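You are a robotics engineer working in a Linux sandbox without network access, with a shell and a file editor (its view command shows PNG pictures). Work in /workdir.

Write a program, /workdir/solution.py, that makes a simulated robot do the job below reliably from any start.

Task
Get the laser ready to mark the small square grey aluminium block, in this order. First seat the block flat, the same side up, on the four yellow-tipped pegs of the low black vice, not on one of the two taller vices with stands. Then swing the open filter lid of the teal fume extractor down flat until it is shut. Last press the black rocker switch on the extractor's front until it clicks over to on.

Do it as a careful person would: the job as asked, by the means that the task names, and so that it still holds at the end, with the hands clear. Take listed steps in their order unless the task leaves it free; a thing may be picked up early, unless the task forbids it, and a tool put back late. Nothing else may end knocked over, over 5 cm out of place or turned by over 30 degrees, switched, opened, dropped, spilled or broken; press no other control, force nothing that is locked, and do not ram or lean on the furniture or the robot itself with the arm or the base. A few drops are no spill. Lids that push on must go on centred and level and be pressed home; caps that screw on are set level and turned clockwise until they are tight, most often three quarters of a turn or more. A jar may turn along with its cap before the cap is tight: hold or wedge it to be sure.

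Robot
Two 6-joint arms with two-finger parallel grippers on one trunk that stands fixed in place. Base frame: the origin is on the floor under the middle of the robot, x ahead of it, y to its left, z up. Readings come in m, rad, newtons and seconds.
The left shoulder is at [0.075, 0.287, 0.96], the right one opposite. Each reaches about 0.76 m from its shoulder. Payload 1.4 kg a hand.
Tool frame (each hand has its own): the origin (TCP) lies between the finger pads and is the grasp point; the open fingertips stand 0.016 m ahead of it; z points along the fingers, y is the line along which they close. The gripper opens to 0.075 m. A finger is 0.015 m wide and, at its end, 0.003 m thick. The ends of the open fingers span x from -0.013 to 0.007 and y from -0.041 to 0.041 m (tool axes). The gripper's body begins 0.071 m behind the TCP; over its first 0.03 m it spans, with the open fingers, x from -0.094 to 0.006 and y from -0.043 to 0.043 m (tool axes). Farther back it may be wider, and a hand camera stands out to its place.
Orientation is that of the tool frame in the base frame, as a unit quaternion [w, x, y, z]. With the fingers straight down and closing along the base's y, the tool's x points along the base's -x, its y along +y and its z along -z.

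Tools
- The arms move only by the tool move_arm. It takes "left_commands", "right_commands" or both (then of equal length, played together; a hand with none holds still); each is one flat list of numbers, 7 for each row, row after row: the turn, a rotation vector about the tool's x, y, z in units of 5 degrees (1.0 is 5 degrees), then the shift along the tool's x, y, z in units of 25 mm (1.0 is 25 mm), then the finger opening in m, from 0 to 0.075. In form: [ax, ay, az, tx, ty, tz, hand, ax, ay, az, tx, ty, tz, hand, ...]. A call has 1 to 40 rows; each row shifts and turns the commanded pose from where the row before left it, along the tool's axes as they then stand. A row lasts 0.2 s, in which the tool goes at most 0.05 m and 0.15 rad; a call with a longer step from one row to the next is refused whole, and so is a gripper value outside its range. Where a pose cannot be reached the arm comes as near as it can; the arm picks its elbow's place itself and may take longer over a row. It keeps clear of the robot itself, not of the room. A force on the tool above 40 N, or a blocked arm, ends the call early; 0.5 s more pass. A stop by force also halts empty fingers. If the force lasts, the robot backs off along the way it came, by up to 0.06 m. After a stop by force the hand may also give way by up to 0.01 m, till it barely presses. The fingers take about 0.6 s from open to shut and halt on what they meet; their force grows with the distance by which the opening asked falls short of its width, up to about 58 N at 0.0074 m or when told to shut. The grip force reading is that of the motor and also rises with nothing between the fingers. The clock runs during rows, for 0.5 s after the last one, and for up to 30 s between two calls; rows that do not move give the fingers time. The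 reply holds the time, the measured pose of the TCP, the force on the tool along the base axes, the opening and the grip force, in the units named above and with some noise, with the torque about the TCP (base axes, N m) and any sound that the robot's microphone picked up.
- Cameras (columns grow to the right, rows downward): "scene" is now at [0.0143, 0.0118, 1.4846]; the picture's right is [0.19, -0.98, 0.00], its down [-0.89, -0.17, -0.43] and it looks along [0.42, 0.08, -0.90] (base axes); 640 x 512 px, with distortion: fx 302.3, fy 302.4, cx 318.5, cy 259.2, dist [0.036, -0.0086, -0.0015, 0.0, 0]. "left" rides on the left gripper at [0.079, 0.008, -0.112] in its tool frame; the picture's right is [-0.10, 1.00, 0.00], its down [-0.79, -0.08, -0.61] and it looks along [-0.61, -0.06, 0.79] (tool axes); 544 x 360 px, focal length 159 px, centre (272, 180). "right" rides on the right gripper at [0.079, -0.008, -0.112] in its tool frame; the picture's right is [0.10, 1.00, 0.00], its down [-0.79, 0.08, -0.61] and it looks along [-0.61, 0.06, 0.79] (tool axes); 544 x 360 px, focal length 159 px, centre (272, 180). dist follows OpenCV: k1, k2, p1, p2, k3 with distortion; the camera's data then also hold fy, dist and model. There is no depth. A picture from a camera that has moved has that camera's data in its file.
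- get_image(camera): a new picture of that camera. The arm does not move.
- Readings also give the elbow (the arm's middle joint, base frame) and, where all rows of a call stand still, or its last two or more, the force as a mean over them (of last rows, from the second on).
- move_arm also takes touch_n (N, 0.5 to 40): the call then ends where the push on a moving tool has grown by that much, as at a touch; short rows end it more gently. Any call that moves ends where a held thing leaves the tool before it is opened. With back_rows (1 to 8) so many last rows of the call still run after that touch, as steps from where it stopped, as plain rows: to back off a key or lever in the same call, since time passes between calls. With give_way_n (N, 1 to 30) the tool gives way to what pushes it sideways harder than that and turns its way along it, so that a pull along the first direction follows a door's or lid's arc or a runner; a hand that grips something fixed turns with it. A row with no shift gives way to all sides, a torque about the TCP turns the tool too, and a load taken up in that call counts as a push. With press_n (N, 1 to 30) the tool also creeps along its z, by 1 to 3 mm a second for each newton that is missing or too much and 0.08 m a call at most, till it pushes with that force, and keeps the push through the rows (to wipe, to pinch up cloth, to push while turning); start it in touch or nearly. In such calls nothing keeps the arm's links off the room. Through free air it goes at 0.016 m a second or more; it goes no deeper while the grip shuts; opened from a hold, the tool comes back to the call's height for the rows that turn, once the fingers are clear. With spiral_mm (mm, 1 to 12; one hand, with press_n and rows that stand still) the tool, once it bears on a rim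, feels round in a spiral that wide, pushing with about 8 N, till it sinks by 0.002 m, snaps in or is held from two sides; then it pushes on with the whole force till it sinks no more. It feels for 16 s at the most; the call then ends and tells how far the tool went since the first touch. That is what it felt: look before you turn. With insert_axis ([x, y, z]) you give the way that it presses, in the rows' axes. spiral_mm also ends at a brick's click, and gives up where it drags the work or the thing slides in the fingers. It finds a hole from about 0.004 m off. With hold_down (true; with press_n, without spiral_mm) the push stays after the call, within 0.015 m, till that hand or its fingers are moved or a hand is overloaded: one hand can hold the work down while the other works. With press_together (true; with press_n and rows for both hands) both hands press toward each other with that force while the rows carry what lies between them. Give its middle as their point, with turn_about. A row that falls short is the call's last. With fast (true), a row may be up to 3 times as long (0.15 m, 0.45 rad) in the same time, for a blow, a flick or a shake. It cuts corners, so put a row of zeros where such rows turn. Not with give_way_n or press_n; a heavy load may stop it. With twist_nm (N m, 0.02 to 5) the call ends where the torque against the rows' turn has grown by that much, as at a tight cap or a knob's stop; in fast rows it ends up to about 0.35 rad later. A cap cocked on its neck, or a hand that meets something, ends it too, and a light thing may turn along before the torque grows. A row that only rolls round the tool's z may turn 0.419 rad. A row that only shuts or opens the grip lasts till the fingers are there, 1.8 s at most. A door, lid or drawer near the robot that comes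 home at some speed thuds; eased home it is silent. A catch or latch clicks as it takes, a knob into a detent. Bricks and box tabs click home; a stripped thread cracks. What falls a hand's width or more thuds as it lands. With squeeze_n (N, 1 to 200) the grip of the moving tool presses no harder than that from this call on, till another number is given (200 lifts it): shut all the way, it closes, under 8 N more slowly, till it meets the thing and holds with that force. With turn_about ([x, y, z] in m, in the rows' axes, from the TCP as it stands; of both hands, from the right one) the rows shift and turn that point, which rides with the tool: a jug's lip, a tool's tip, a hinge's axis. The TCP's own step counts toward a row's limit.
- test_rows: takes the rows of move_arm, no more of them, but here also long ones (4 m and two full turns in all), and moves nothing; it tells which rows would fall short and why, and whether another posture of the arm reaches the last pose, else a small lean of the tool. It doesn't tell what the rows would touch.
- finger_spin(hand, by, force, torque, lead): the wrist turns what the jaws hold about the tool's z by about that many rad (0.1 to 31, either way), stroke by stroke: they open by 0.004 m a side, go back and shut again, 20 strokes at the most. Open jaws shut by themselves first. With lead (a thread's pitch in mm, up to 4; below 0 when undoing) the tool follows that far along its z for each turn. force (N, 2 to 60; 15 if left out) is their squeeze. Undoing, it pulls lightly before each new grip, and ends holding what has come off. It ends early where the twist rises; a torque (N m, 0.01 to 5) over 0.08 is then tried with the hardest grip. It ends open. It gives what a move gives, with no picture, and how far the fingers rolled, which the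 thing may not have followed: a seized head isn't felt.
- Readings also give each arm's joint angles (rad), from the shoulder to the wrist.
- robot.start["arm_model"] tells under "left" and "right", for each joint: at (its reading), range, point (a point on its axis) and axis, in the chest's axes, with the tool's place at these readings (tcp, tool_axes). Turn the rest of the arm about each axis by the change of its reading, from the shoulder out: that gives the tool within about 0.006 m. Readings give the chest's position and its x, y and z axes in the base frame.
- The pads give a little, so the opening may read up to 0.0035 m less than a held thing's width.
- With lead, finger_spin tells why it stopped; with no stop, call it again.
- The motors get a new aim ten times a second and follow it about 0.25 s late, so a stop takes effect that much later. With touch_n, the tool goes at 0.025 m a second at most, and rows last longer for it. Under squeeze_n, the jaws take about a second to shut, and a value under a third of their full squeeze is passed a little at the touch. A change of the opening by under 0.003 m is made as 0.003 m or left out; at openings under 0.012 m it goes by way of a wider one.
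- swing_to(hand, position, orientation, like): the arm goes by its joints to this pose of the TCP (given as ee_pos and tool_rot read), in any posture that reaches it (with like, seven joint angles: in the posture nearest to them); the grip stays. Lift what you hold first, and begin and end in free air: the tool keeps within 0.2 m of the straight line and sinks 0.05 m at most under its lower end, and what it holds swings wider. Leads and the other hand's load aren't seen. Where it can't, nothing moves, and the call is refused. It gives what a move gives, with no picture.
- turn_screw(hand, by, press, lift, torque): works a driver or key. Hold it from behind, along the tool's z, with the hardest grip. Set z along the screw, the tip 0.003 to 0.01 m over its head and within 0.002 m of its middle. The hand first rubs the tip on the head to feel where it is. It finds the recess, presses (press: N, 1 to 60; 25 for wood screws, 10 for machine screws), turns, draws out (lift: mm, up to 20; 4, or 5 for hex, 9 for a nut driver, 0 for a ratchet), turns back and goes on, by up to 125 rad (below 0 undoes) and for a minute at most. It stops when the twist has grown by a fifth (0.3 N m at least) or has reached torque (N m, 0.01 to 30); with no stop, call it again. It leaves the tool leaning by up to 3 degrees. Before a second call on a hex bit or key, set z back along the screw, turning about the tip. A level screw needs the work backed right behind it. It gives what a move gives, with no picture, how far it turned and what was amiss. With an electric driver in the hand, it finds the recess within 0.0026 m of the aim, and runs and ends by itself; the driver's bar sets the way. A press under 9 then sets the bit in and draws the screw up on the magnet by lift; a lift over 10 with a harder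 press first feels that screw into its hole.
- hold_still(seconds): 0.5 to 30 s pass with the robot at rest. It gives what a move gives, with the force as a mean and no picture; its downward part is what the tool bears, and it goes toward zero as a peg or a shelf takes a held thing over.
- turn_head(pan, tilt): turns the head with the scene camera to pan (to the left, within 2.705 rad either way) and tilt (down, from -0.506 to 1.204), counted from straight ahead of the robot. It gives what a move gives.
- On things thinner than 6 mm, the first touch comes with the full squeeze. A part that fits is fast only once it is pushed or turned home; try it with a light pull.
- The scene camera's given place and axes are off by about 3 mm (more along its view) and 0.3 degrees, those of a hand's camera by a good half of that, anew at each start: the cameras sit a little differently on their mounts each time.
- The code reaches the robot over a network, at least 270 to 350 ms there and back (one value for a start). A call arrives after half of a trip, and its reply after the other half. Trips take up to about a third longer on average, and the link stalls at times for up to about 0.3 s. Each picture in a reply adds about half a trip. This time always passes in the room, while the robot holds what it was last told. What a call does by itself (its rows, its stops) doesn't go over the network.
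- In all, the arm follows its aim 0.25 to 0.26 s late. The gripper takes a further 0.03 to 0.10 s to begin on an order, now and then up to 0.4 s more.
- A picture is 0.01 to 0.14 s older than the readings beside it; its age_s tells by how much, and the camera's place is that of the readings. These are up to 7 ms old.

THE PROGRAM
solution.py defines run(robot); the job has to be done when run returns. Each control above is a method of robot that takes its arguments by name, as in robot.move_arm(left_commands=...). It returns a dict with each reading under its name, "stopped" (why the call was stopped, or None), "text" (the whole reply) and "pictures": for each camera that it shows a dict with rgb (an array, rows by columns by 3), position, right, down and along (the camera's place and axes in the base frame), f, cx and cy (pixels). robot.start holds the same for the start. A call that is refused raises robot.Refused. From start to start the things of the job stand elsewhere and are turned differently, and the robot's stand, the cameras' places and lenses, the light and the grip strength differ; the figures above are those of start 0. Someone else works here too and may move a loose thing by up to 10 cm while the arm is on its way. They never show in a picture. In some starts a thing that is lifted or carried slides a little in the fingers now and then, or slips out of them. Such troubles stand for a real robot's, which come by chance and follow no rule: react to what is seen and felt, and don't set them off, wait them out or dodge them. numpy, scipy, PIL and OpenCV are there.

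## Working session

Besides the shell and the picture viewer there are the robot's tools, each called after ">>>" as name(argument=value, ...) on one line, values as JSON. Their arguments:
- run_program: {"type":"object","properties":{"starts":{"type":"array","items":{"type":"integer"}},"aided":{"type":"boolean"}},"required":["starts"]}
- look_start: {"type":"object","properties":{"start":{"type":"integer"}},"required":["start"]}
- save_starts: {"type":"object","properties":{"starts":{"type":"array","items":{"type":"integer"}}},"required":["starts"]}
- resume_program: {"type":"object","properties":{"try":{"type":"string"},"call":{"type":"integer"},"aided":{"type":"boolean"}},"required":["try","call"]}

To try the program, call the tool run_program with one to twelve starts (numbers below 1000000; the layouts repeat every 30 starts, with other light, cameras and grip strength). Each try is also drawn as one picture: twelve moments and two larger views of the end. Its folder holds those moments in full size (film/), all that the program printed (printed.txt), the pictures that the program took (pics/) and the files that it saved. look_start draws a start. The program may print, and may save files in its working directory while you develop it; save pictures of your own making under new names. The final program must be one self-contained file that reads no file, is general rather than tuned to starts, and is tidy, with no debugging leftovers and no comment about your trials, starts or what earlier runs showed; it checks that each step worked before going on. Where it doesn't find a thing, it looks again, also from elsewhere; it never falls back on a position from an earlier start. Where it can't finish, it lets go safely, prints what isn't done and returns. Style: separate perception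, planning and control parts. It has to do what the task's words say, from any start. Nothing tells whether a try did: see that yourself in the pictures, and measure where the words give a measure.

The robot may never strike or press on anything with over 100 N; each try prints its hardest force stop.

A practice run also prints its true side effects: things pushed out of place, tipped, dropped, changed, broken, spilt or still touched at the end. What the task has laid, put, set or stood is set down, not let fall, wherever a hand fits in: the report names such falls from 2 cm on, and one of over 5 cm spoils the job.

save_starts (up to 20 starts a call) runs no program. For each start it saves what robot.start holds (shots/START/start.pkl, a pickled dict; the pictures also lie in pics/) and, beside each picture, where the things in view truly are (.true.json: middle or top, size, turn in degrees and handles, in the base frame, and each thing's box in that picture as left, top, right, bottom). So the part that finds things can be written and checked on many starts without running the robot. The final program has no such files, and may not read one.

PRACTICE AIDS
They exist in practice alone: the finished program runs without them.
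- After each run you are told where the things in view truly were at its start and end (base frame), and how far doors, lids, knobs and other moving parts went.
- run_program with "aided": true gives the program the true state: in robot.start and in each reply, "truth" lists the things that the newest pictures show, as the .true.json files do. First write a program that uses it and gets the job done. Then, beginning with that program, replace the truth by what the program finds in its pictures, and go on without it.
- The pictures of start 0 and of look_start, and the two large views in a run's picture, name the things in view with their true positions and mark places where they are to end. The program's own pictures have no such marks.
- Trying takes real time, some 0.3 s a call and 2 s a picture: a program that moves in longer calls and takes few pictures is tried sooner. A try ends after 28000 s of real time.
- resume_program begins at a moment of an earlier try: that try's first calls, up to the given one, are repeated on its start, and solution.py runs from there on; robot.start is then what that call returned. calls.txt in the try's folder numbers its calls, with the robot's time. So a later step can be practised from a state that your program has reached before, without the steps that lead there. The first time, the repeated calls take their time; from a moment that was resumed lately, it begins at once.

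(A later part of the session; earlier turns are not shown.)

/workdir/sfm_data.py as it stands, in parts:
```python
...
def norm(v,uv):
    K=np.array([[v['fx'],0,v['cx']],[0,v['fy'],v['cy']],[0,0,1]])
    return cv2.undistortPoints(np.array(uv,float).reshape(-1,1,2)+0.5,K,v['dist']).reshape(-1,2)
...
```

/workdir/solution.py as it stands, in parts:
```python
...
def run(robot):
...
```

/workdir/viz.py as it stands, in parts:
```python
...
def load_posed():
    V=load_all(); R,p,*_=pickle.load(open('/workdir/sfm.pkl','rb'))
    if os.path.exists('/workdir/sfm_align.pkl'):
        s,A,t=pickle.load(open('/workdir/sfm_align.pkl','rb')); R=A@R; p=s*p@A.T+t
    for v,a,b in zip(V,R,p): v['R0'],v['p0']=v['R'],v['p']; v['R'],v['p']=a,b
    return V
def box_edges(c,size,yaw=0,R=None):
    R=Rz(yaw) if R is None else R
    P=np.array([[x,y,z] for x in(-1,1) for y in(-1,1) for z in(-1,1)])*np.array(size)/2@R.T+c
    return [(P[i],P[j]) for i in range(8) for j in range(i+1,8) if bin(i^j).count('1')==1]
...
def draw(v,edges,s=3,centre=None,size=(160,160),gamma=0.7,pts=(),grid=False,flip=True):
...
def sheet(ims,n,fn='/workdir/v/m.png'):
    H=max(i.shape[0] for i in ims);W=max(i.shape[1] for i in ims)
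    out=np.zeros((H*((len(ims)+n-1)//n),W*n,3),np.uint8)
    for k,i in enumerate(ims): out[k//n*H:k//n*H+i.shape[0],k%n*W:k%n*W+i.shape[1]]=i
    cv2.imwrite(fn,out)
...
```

View /workdir/v/m.png

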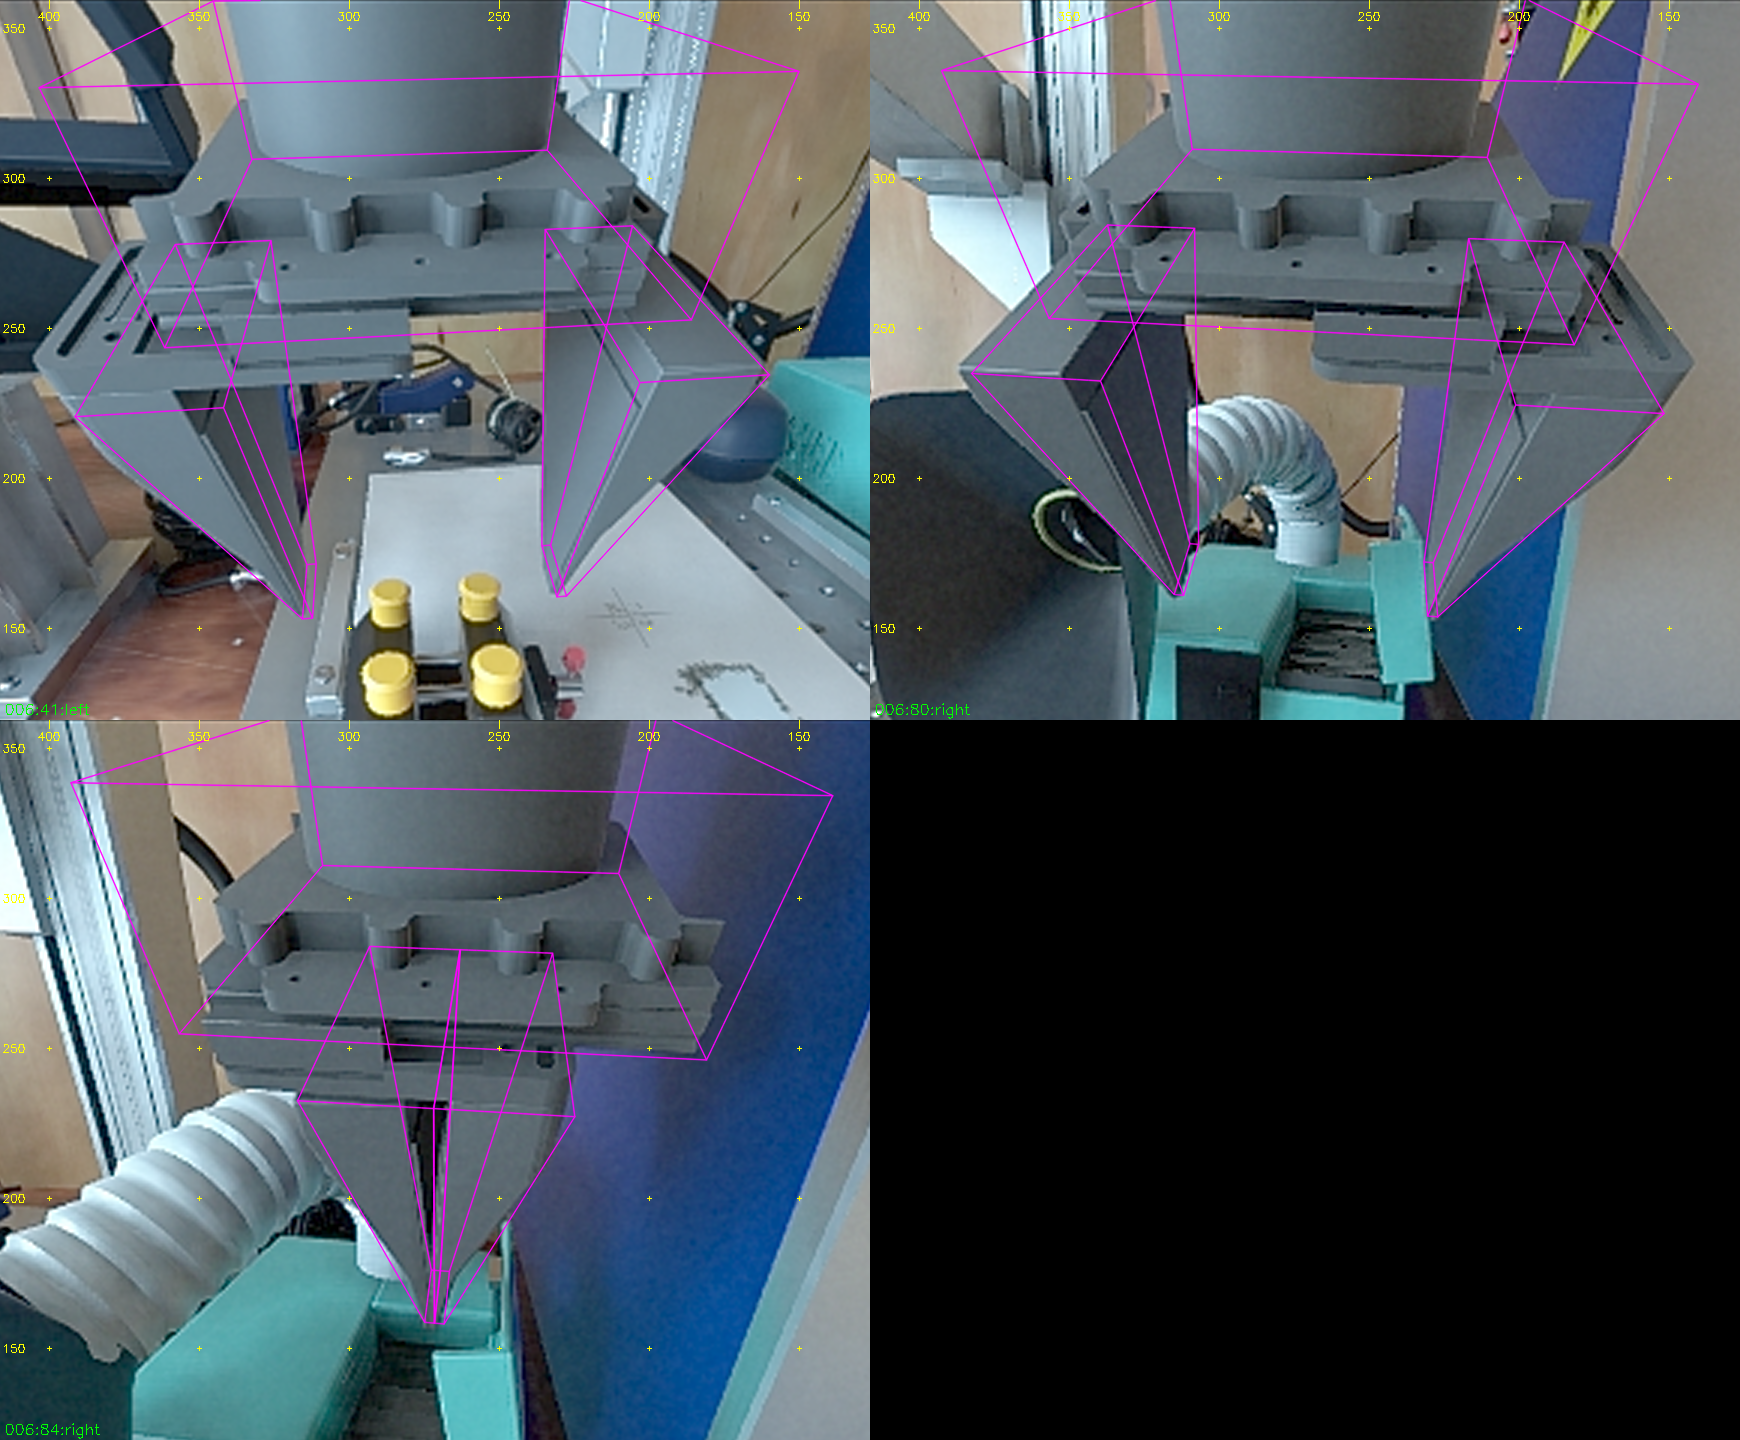

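```bash
cd /workdir; mkdir -p src; cat > src/00_head.py <<'E'
"""Make the laser marker ready: seat the block, shut the filter lid, switch the extractor on.

The file has five parts: geometry, the shapes of robot and things, perception,
planning and control. The three steps of the job and run() stand at the end.
Lengths are in metres; a pose is a 4 x 4 matrix in the robot's base frame.
"""
from collections import namedtuple
from itertools import product

import cv2
import numpy as np
from scipy.ndimage import map_coordinates
from scipy.optimize import minimize
from scipy.spatial.transform import Rotation


class Trouble(Exception):
    """A step can't be finished; the message says why."""


# =============================================================================
# Geometry
# =============================================================================

def vec(*values):
    return np.array(values, float)


def pose(position=(0, 0, 0), turn=(0, 0, 0)):
    """Pose from a position and a rotation vector; stacks of them give a stack."""
    position, turn = np.broadcast_arrays(np.asarray(position, float), np.asarray(turn, float))
    result = np.zeros(position.shape[:-1] + (4, 4))
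    matrices = Rotation.from_rotvec(turn.reshape(-1, 3).copy()).as_matrix()
    result[..., :3, :3] = matrices.reshape(turn.shape + (3,))
    result[..., :3, 3] = position
    result[..., 3, 3] = 1
    return result


def upright(x, y, z, yaw):
    """Pose of a thing that stands level."""
    x, y, z, yaw = np.broadcast_arrays(x, y, z, yaw)
    return pose(np.stack([x, y, z], -1), np.stack([0 * yaw, 0 * yaw, yaw], -1))


def turned(axis, degrees):
    return pose(turn=np.radians(degrees) * np.eye(3)['xyz'.index(axis)])


def shifted(frame, offset):
    """The same pose, moved along the base axes."""
    return pose(offset) @ frame


def inverse(frame):
    return np.linalg.inv(frame)


def place(frame, points):
    """Points given in a frame (or in each of a stack of frames), in its parent's axes."""
    points = np.asarray(points, float)
    if points.ndim == 1:
        return frame[..., :3, :3] @ points + frame[..., :3, 3]
    return points @ np.swapaxes(frame[..., :3, :3], -1, -2) + frame[..., None, :3, 3]


def origin(frame):
    return frame[..., :3, 3]


def yaw_of(frame):
    return np.arctan2(frame[1, 0], frame[0, 0])


def wrapped(angle, period=2 * np.pi):
    return (angle + period / 2) % period - period / 2


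def turn_between(first, second):
    """Rotation vector, in the first pose's axes, that takes it to the second."""
    return Rotation.from_matrix(first[:3, :3].T @ second[:3, :3]).as_rotvec()


def gap_between(first, second):
    """Distance and angle between two poses."""
    return (np.linalg.norm(origin(second) - origin(first)),
            np.linalg.norm(turn_between(first, second)))


def line_between(first, second, step, turn_step):
    """Evenly spaced poses after the first, up to and including the second."""
    distance, angle = gap_between(first, second)
    count = int(max(1, np.ceil(distance / step), np.ceil(angle / turn_step)))
    share = np.arange(1, count + 1)[:, None] / count
    poses = first @ pose(turn=share * turn_between(first, second))
    poses[:, :3, 3] = origin(first) + share * (origin(second) - origin(first))
    return poses


def grid(*axes):
    """All combinations of the given values, one to a row."""
    return np.stack(np.meshgrid(*axes, indexing='ij'), -1).reshape(-1, len(axes))


def spread(reach, step):
    count = int(round(reach / step))
    return np.arange(-count, count + 1) * step


E
cat > src/10_shapes.py <<'E'
# =============================================================================
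# Shapes of the robot and of the things (sizes only; places come from pictures)
# =============================================================================

class Box(namedtuple('Box', 'name frame half')):
    @classmethod
    def span(cls, name, xs, ys, zs, frame=np.eye(4)):
        limits = vec(xs, ys, zs)
        return cls(name, frame @ pose(limits.mean(1)), (limits[:, 1] - limits[:, 0]) / 2)

    def placed(self, frame):
        return Box(self.name, frame @ self.frame, self.half)


# ---- The arm, with the upper arm upright and the forearm and fingers pointing ahead.
JOINT_AXES = vec((0, 0, 1), (0, 1, 0), (0, 1, 0), (0, 1, 0), (0, 0, -1), (1, 0, 0))
JOINT_POINTS = vec((0, 0, 0), (0.02, 0, 0), (0.02, 0, 0.264), (0.265, 0, 0.324),
                   (0.339, 0, 0.324), (0.339, 0, 0.324))
JOINT_ZERO = vec(0, 0, np.pi / 2, 0, np.pi / 2, 0)
TOOL_AT_ZERO = pose((0.5053, 0, 0.28)) @ turned('y', 90)
LINK_BALLS = {
    1: [(0.02, 0, z, 0.042) for z in (0.05, 0.11, 0.17, 0.22)],
    2: [(0.02, 0, 0.265, 0.048), (0.05, 0, 0.315, 0.048), (0.265, -0.012, 0.324, 0.037),
        (0.265, 0.012, 0.324, 0.037)] + [(x, 0, 0.324, 0.036) for x in (0.1, 0.14, 0.18, 0.22)],
    3: [(0.3, 0, 0.365, 0.03), (0.339, 0, 0.372, 0.033), (0.339, 0, 0.397, 0.035)],
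    4: [(x, 0, 0.324, 0.033) for x in (0.33, 0.365, 0.4)],
}
PALM_BALLS = [(x, y, -0.079, 0.013) for x in (-0.085, -0.065, -0.044, -0.023, -0.003)
              for y in (-0.034, 0.034)] + [
    (-0.085, 0, -0.079, 0.013), (-0.003, 0, -0.079, 0.013), (0.02, 0, -0.125, 0.012),
    (0.05, 0, -0.124, 0.014), (0.086, 0, -0.119, 0.027)]
FINGER_BALLS = [(x, 0.015, -0.062, 0.012) for x in (-0.08, -0.055, -0.028, -0.002)] + [
    (-0.038, 0.009, -0.038, 0.01), (-0.001, 0.01, -0.038, 0.01), (-0.024, 0.006, -0.02, 0.007),
    (0.001, 0.007, -0.02, 0.007), (-0.014, 0.003, -0.004, 0.005), (0.003, 0.003, -0.004, 0.005),
    (-0.005, 0.001, 0.0125, 0.0035), (0.0035, 0.001, 0.0125, 0.0035)]

# ---- The laser station. Its frame lies on the desk under the middle of the white tile,
# with x toward the wall and y to the left.
DESK_HEIGHT = 0.75
TILE_TOP = 0.034
PLATE_TOP = 0.025
TRAY_FRAME = pose((-0.041, 0, 0.167)) @ turned('y', -44)
FURNITURE = [
    Box.span('desk', (-0.17, 0.5), (-0.9, 1.5), (-0.05, 0)),
    Box.span('wall', (0.47, 0.6), (-1.2, 1.5), (-0.8, 1.5)),
    Box.span('side wall', (-1.0, 0.6), (-1.1, -0.9), (-0.8, 1.5)),
    Box.span('plate', (-0.159, 0.45), (-0.202, 0.146), (0, PLATE_TOP)),
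    Box.span('tile', (-0.154, 0.154), (-0.2, 0.125), (0, TILE_TOP)),
    Box.span('laser head', (-0.075, 0.45), (-0.079, 0.026), (0.335, 0.5)),
    Box.span('column', (0.2, 0.45), (-0.19, -0.07), (0, 1.0)),
    Box.span('tray', (0, 0.26), (0.15, 0.58), (-0.008, 0.006), TRAY_FRAME),
    Box.span('tray clamp', (0.04, 0.1), (0.128, 0.24), (-0.012, 0.04), TRAY_FRAME),
    Box.span('locker', (-0.046, 0.11), (0.258, 0.44), (0, 0.162)),
    Box.span('locker handle', (-0.072, -0.04), (0.31, 0.345), (0.04, 0.15)),
    Box.span('plastic block', (-0.17, -0.052), (0.279, 0.345), (0, 0.014)),
    Box.span('mouse', (-0.09, 0.012), (-0.352, -0.288), (0, 0.034)),
    Box.span('control box', (0, 0.45), (-0.69, -0.45), (0, 0.42)),
    Box.span('tall vices', (0.03, 0.45), (-0.69, -0.45), (0.4, 0.65)),
    Box.span('key strap', (-0.036, 0.05), (-0.53, -0.412), (0.3, 0.445)),
    Box.span('buttons', (-0.036, 0.0), (-0.66, -0.48), (0.33, 0.4)),
]

# ---- The block. Its frame lies at its middle.
BLOCK_HALF = vec(0.02, 0.02, 0.01)

# ---- The low vice. Its frame lies between the four peg tips, with its screw along y.
PEG_OFFSET = 0.016
PEG_RADIUS = 0.0068
PEG_HEIGHT = 0.014
VICE_HEIGHT = 0.054
VICE_SOLIDS = [Box.span('vice', (-0.028, 0.028), (-0.055, 0.038), (-VICE_HEIGHT, -PEG_HEIGHT)),
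               Box.span('pegs', (-0.023, 0.023), (-0.023, 0.023), (-PEG_HEIGHT, 0))]

# ---- The extractor. Its frame lies on the desk under the rocker, in the plane of its
# front, with x into the body.
EXTRACTOR_TOP = 0.085
HINGE = vec(0, -0.0807, 0.072)
HOOD_FRAME = pose((-0.06, 0.068, 0.128)) @ turned('z', -12) @ turned('y', 8)
EXTRACTOR_SOLIDS = [
    Box.span('extractor', (0, 0.194), (-0.081, 0.081), (0, EXTRACTOR_TOP)),
    Box.span('hood', (-0.004, 0.022), (-0.046, 0.046), (-0.07, 0.07), HOOD_FRAME),
    Box.span('hood', (0.02, 0.05), (-0.03, 0.03), (-0.03, 0.055), HOOD_FRAME),
    Box.span('hose', (0, 0.19), (-0.022, 0.022), (0.13, 0.19),
             pose((-0.01, 0.055, 0)) @ turned('z', -21)),
    Box.span('hose', (0.135, 0.185), (-0.038, 0.012), (0.08, 0.16)),
]


E
cat > src/15_kin.py <<'E'
class Kinematics:
    """Joint angles, link frames and bulk of one arm; all methods take stacks."""

    def __init__(self, hand, start):
        model = start['arm_model'][hand]
        self.limits = np.delete(vec(*model['range']), 2, 0)
        self.mount = pose(vec(*start['chest position']) + vec(*model['point'][0]) * (1, 1, 0))
        mirror = -1 if hand == 'left' else 1
        self.signs = vec(mirror, 1, 1, 1, mirror, mirror)

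    def links(self, joints):
        angles = (joints - JOINT_ZERO) * self.signs
        frames, frame = [], self.mount
        for index, (axis, point) in enumerate(zip(JOINT_AXES, JOINT_POINTS)):
            frame = frame @ pose(point, angles[..., index, None] * axis) @ pose(-point)
            frames.append(frame)
        return frames

    def tool(self, joints):
        return self.links(joints)[-1] @ TOOL_AT_ZERO

    def solve(self, tools):
        """Elbow-up joint angles for tool poses; NaN where a pose is out of reach."""
        hand = inverse(self.mount) @ tools @ inverse(TOOL_AT_ZERO)
        wrist = place(hand, JOINT_POINTS[4])
        swing = np.arctan2(wrist[..., 1], wrist[..., 0])
        axes = (upright(0, 0, 0, -swing) @ hand)[..., :3, :3]
        bend = -np.arcsin(np.clip(axes[..., 1, 0], -1, 1))
        pitch = np.arctan2(-axes[..., 2, 0], axes[..., 0, 0])
        roll = np.arctan2(-axes[..., 1, 2], axes[..., 1, 1])
        upper, fore, neck = np.diff(JOINT_POINTS[1:5], axis=0)
        ahead = np.hypot(wrist[..., 0], wrist[..., 1]) - JOINT_POINTS[1, 0] - neck[0] * np.cos(pitch)
        up = wrist[..., 2] + neck[0] * np.sin(pitch)
        first, second = np.linalg.norm(upper), np.linalg.norm(fore)
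        cosine = (ahead ** 2 + up ** 2 - first ** 2 - second ** 2) / (2 * first * second)
        fold = np.arccos(np.where(np.abs(cosine) < 0.97, cosine, np.nan))
        shoulder = (np.arctan2(ahead, up)
                    - np.arctan2(second * np.sin(fold), first + second * np.cos(fold)))
        elbow = fold - np.arctan2(fore[0], fore[2])
        angles = np.stack([swing, shoulder, elbow, pitch - shoulder - elbow, bend, roll], -1)
        return angles * self.signs + JOINT_ZERO

    def slack(self, joints):
        """How far the nearest joint is from its stop; -1 where there is no solution."""
        room = np.minimum(joints - self.limits[:, 0], self.limits[:, 1] - joints).min(-1)
        return np.nan_to_num(room, nan=-1.0)

    def balls(self, joints, opening):
        """Centres and radii of balls that cover the arm; the fingers' come last."""
        frames = self.links(np.nan_to_num(joints))
        finger = vec(*FINGER_BALLS) + (0, opening / 2, 0, 0)
        parts = [(frames[link], vec(*balls)) for link, balls in LINK_BALLS.items()]
        parts.append((frames[-1] @ TOOL_AT_ZERO,
                      np.vstack([PALM_BALLS, finger, finger * (1, -1, 1, 1)])))
        return (np.concatenate([place(frame, balls[:, :3]) for frame, balls in parts], -2),
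                np.concatenate([balls[:, 3] for _, balls in parts]))


def distance_to(box, points):
    """Signed distance from points to a box."""
    beyond = np.abs((points - origin(box.frame)) @ box.frame[:3, :3]) - box.half
    return np.linalg.norm(np.maximum(beyond, 0), axis=-1) + np.minimum(beyond.max(-1), 0)


E
cat > build.sh <<'E'
#!/bin/sh
cd /workdir; cat src/[0-9]*.py > ${1:-sol.py}
E
chmod +x build.sh; ./build.sh
cat > t6.py <<'E'
from viz import *
import sol
V=load_posed()
ST=sol.pose((0.492,0.156,0.75)); EX=sol.upright(0.529,-0.163,0.75,np.radians(-5)); VI=sol.pose((0.42,0.224,0.838))
boxes=[b.placed(ST) for b in sol.FURNITURE]+[b.placed(EX) for b in sol.EXTRACTOR_SOLIDS]+[b.placed(VI) for b in sol.VICE_SOLIDS]
if __name__=='__main__':
  E=[]
  for b in boxes:
    if 'wall' not in b.name: E+=[(p,q,(0,255,255) if b.name=='hood' else (255,0,255)) for p,q in box_edges(b.frame[:3,3],b.half*2,R=b.frame[:3,:3])]
  sheet([draw(V[i],E,1.75) for i in (7,18,33,34)]+[draw(V[57],E,1.75,(320,170),(544,360)),draw(V[91],E,2.5,(340,230),(380,250))],2)
  for i,v in enumerate(V):
    if v['cam']=='scene' or v['start']!=15: continue
    h=v['cam']; st=pickle.load(open('shots/15/start.pkl','rb')); K=sol.Kinematics(h,st); q=np.delete(v['q'][h],2)
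    T=K.tool(q); assert np.abs(K.solve(T)-q).max()<1e-6
    c,r=K.balls(q,v['op'][h]); c=(c-v['t'])@v['W']
    # true hand pose from the map; links get a share of the same correction
    c2=(c-v['p0'])@(v['R']@v['R0'].T).T+v['p']; c[12:]=c2[12:]
    d=np.array([sol.distance_to(b,c)-r for b in boxes]); k=np.unravel_index(d.argmin(),d.shape)
    if d.min()<0.02: print(v['id'],boxes[k[0]].name,k[1],round(d.min()*1000,1),'fk',np.abs(v['W'].T@(T[:3,3]-v['t'])-v['tool'][h][0]).max().round(4))
E
python3 t6.py
```

```text
006:25:left tray 18 -6.7 fk 0.0005
006:27:left locker 33 -4.8 fk 0.0004
006:37:left laser head 14 -11.2 fk 0.0003
006:39:left laser head 14 -11.6 fk 0.0007
006:41:left laser head 14 -6.8 fk 0.0006
006:43:left laser head 14 -6.9 fk 0.0005
006:45:left laser head 14 -8.2 fk 0.0006
006:47:left tray clamp 33 -1.2 fk 0.0003
006:49:left laser head 14 16.6 fk 0.0005
006:51:left laser head 14 -9.4 fk 0.0005
006:53:left laser head 14 -1.9 fk 0.0009
006:55:left laser head 14 -31.1 fk 0.0005
006:57:left laser head 14 -25.8 fk 0.0005
006:74:right hood 33 14.3 fk 0.0003
006:76:right key strap 14 13.5 fk 0.0003
006:78:right hood 33 2.0 fk 0.0006
006:80:right hood 37 9.8 fk 0.0002
006:82:right key strap 14 10.9 fk 0.0005
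006:84:right key strap 6 -12.2 fk 0.0004
006:86:right key strap 6 -14.8 fk 0.0006
006:88:right key strap 6 -13.2 fk 0.0005
006:90:right key strap 14 -21.5 fk 0.0003
006:92:right hood 21 11.6 fk 0.0004
006:94:right key strap 14 14.2 fk 0.0001
006:96:right hood 25 -2.2 fk 0.0007
006:98:right hood 23 -3.9 fk 0.0001
006:100:right hood 23 -1.1 fk 0.0004
006:102:right hood 23 -3.7 fk 0.0004
006:104:right hood 33 -1.3 fk 0.0004
006:106:right extractor 55 16.8 fk 0.0002
```

View /workdir/v/m.png

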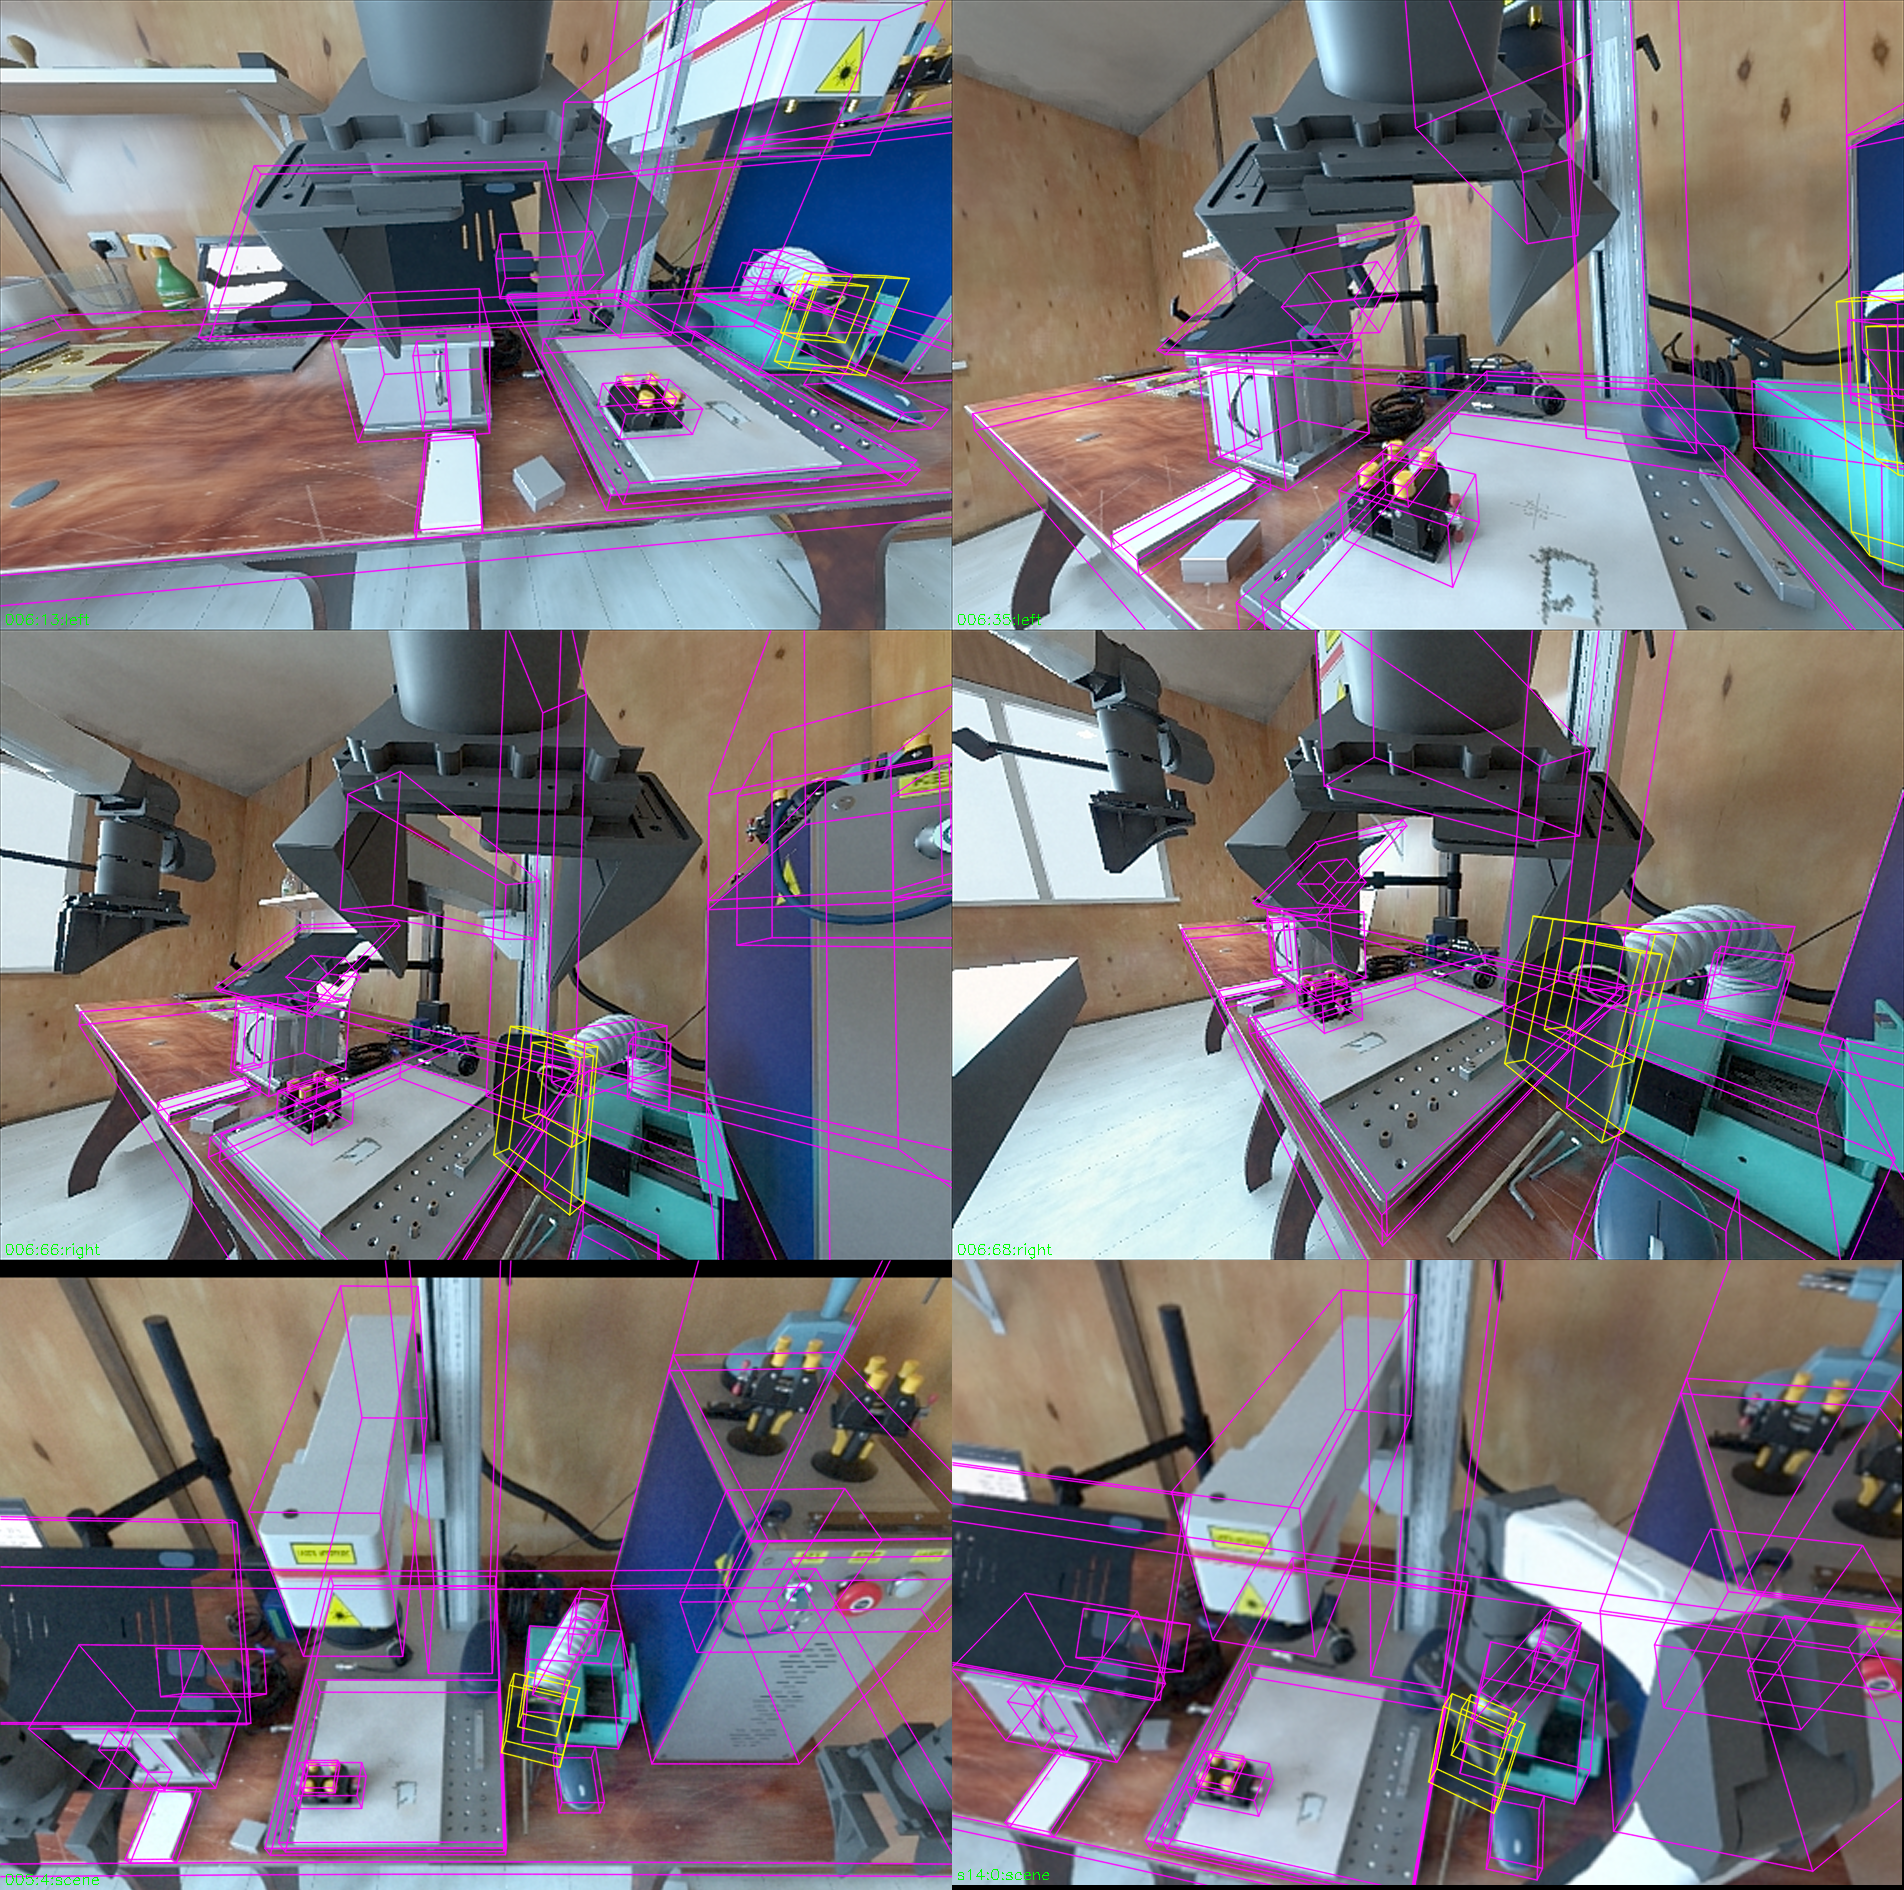

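```bash
cd /workdir; cat > t7.py <<'E'
from viz import *
import sol,re
def jac(K,q):
    F=K.links(q); T=K.tool(q); J=np.zeros((6,6))
    for k in range(6):
        a=F[k][:3,:3]@sol.JOINT_AXES[k]*K.signs[k]; p=sol.place(F[k],sol.JOINT_POINTS[k]); J[:3,k]=np.cross(a,T[:3,3]-p); J[3:,k]=a
    return J
D=[]
for run in('005_start0','006_start15'):
    L=pickle.load(open(f'runs/{run}/log.pkl','rb'))
    for line in open(f'runs/{run}/printed.txt'):
        m=re.match(r'(\d+)\s+(left|right) cmd \[(.*?)\] err \[(.*?)\] rot \[(.*?)\]',line)
        if not m: continue
        i,h=int(m[1]),m[2]; r=L[i]; K=sol.Kinematics(h,L[0]); q=np.delete(r[h+'_joint angles'],2)
        err=np.array(m[4].split(),float)/1000; rot=np.radians(np.array(m[5].split(),float))
        T=K.tool(q); C=T.copy(); C[:3,3]-=err; C[:3,:3]=rv(-rot)@T[:3,:3]
        dq=q-K.solve(C); tau=jac(K,q).T@np.r_[r[h+'_ft_force'],r[h+'_torque']]
        D.append(np.r_[dq,tau])
        if np.linalg.norm(err)>0.015: print(i,h,np.degrees(dq).round(1),tau.round(2),(tau/dq).round(0))
D=np.array(D); free=np.abs(D[:,:6]).max(1)<0.03
print('free dq sd',np.degrees(D[free,:6].std(0)),'tau sd',D[free,6:].std(0),'K',(D[free,:6]*D[free,6:]).sum(0)/(D[free,:6]**2).sum(0))
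E
python3 t7.py
```

```text
24 left [ 0.2 -1.   2.3  4.8 -1.5 -1.4] [ 0.04  0.06  4.33  2.56  0.2  -0.4 ] [ 13.  -4. 110.  31.  -8.  16.]
26 left [-1.3 -0.7  1.3  5.8  4.9  3.8] [-2.23  0.1   3.67  2.14  0.51  0.7 ] [ 96.  -8. 167.  21.   6.  10.]
54 left [-0.7 -1.8  4.8  1.2  0.1  0.4] [-0.06  4.3  11.86  6.82 -0.19  0.37] [   6. -139.  141.  321. -141.   53.]
56 left [ -8.1 -16.9  30.4 -11.7  -5.7  -3.8] [-0.32  0.41  0.63  0.36  0.09  0.03] [ 2. -1.  1. -2. -1. -0.]
89 right [ 2.3  0.7 -1.7 -3.2 -3.5 -1.3] [ 3.63 -0.99 -3.71 -2.5  -0.61 -0.01] [ 89. -82. 127.  45.  10.   1.]
93 right [ 0.3  0.1 -1.8 -5.4 -0.4  0.3] [ 0.29 -1.67 -3.2  -1.68 -0.01 -0.01] [   58. -1138.   101.    18.     2.    -2.]
95 right [ 1.  -1.  -2.  -5.4 -2.6  0.9] [ 1.68 -2.43 -2.57 -1.25 -0.51  0.19] [ 97. 144.  75.  13.  11.  13.]
97 right [ 0.4 -1.7 -1.5 -4.6 -2.3  0.7] [ 1.08 -3.45 -2.88 -1.28 -0.5   0.17] [140. 119. 106.  16.  12.  13.]
99 right [ 0.5 -1.9 -1.1 -5.4 -2.3  0.7] [ 1.19 -2.23 -0.45  0.21 -0.53  0.19] [151.  68.  23.  -2.  13.  15.]
101 right [ 1.5 -0.2 -1.  -2.7 -6.4  1.4] [ 2.27 -1.   -1.48 -0.74 -0.92  0.15] [ 89. 260.  82.  16.   8.   6.]
free dq sd [0.3276 0.5593 0.5196 0.5014 0.3808 0.3254] tau sd [0.4328 0.5215 1.392  0.8643 0.1792 0.1098] K [ 34.0493  -8.1737 114.2995 -51.5024  -6.1861   7.4794]
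```

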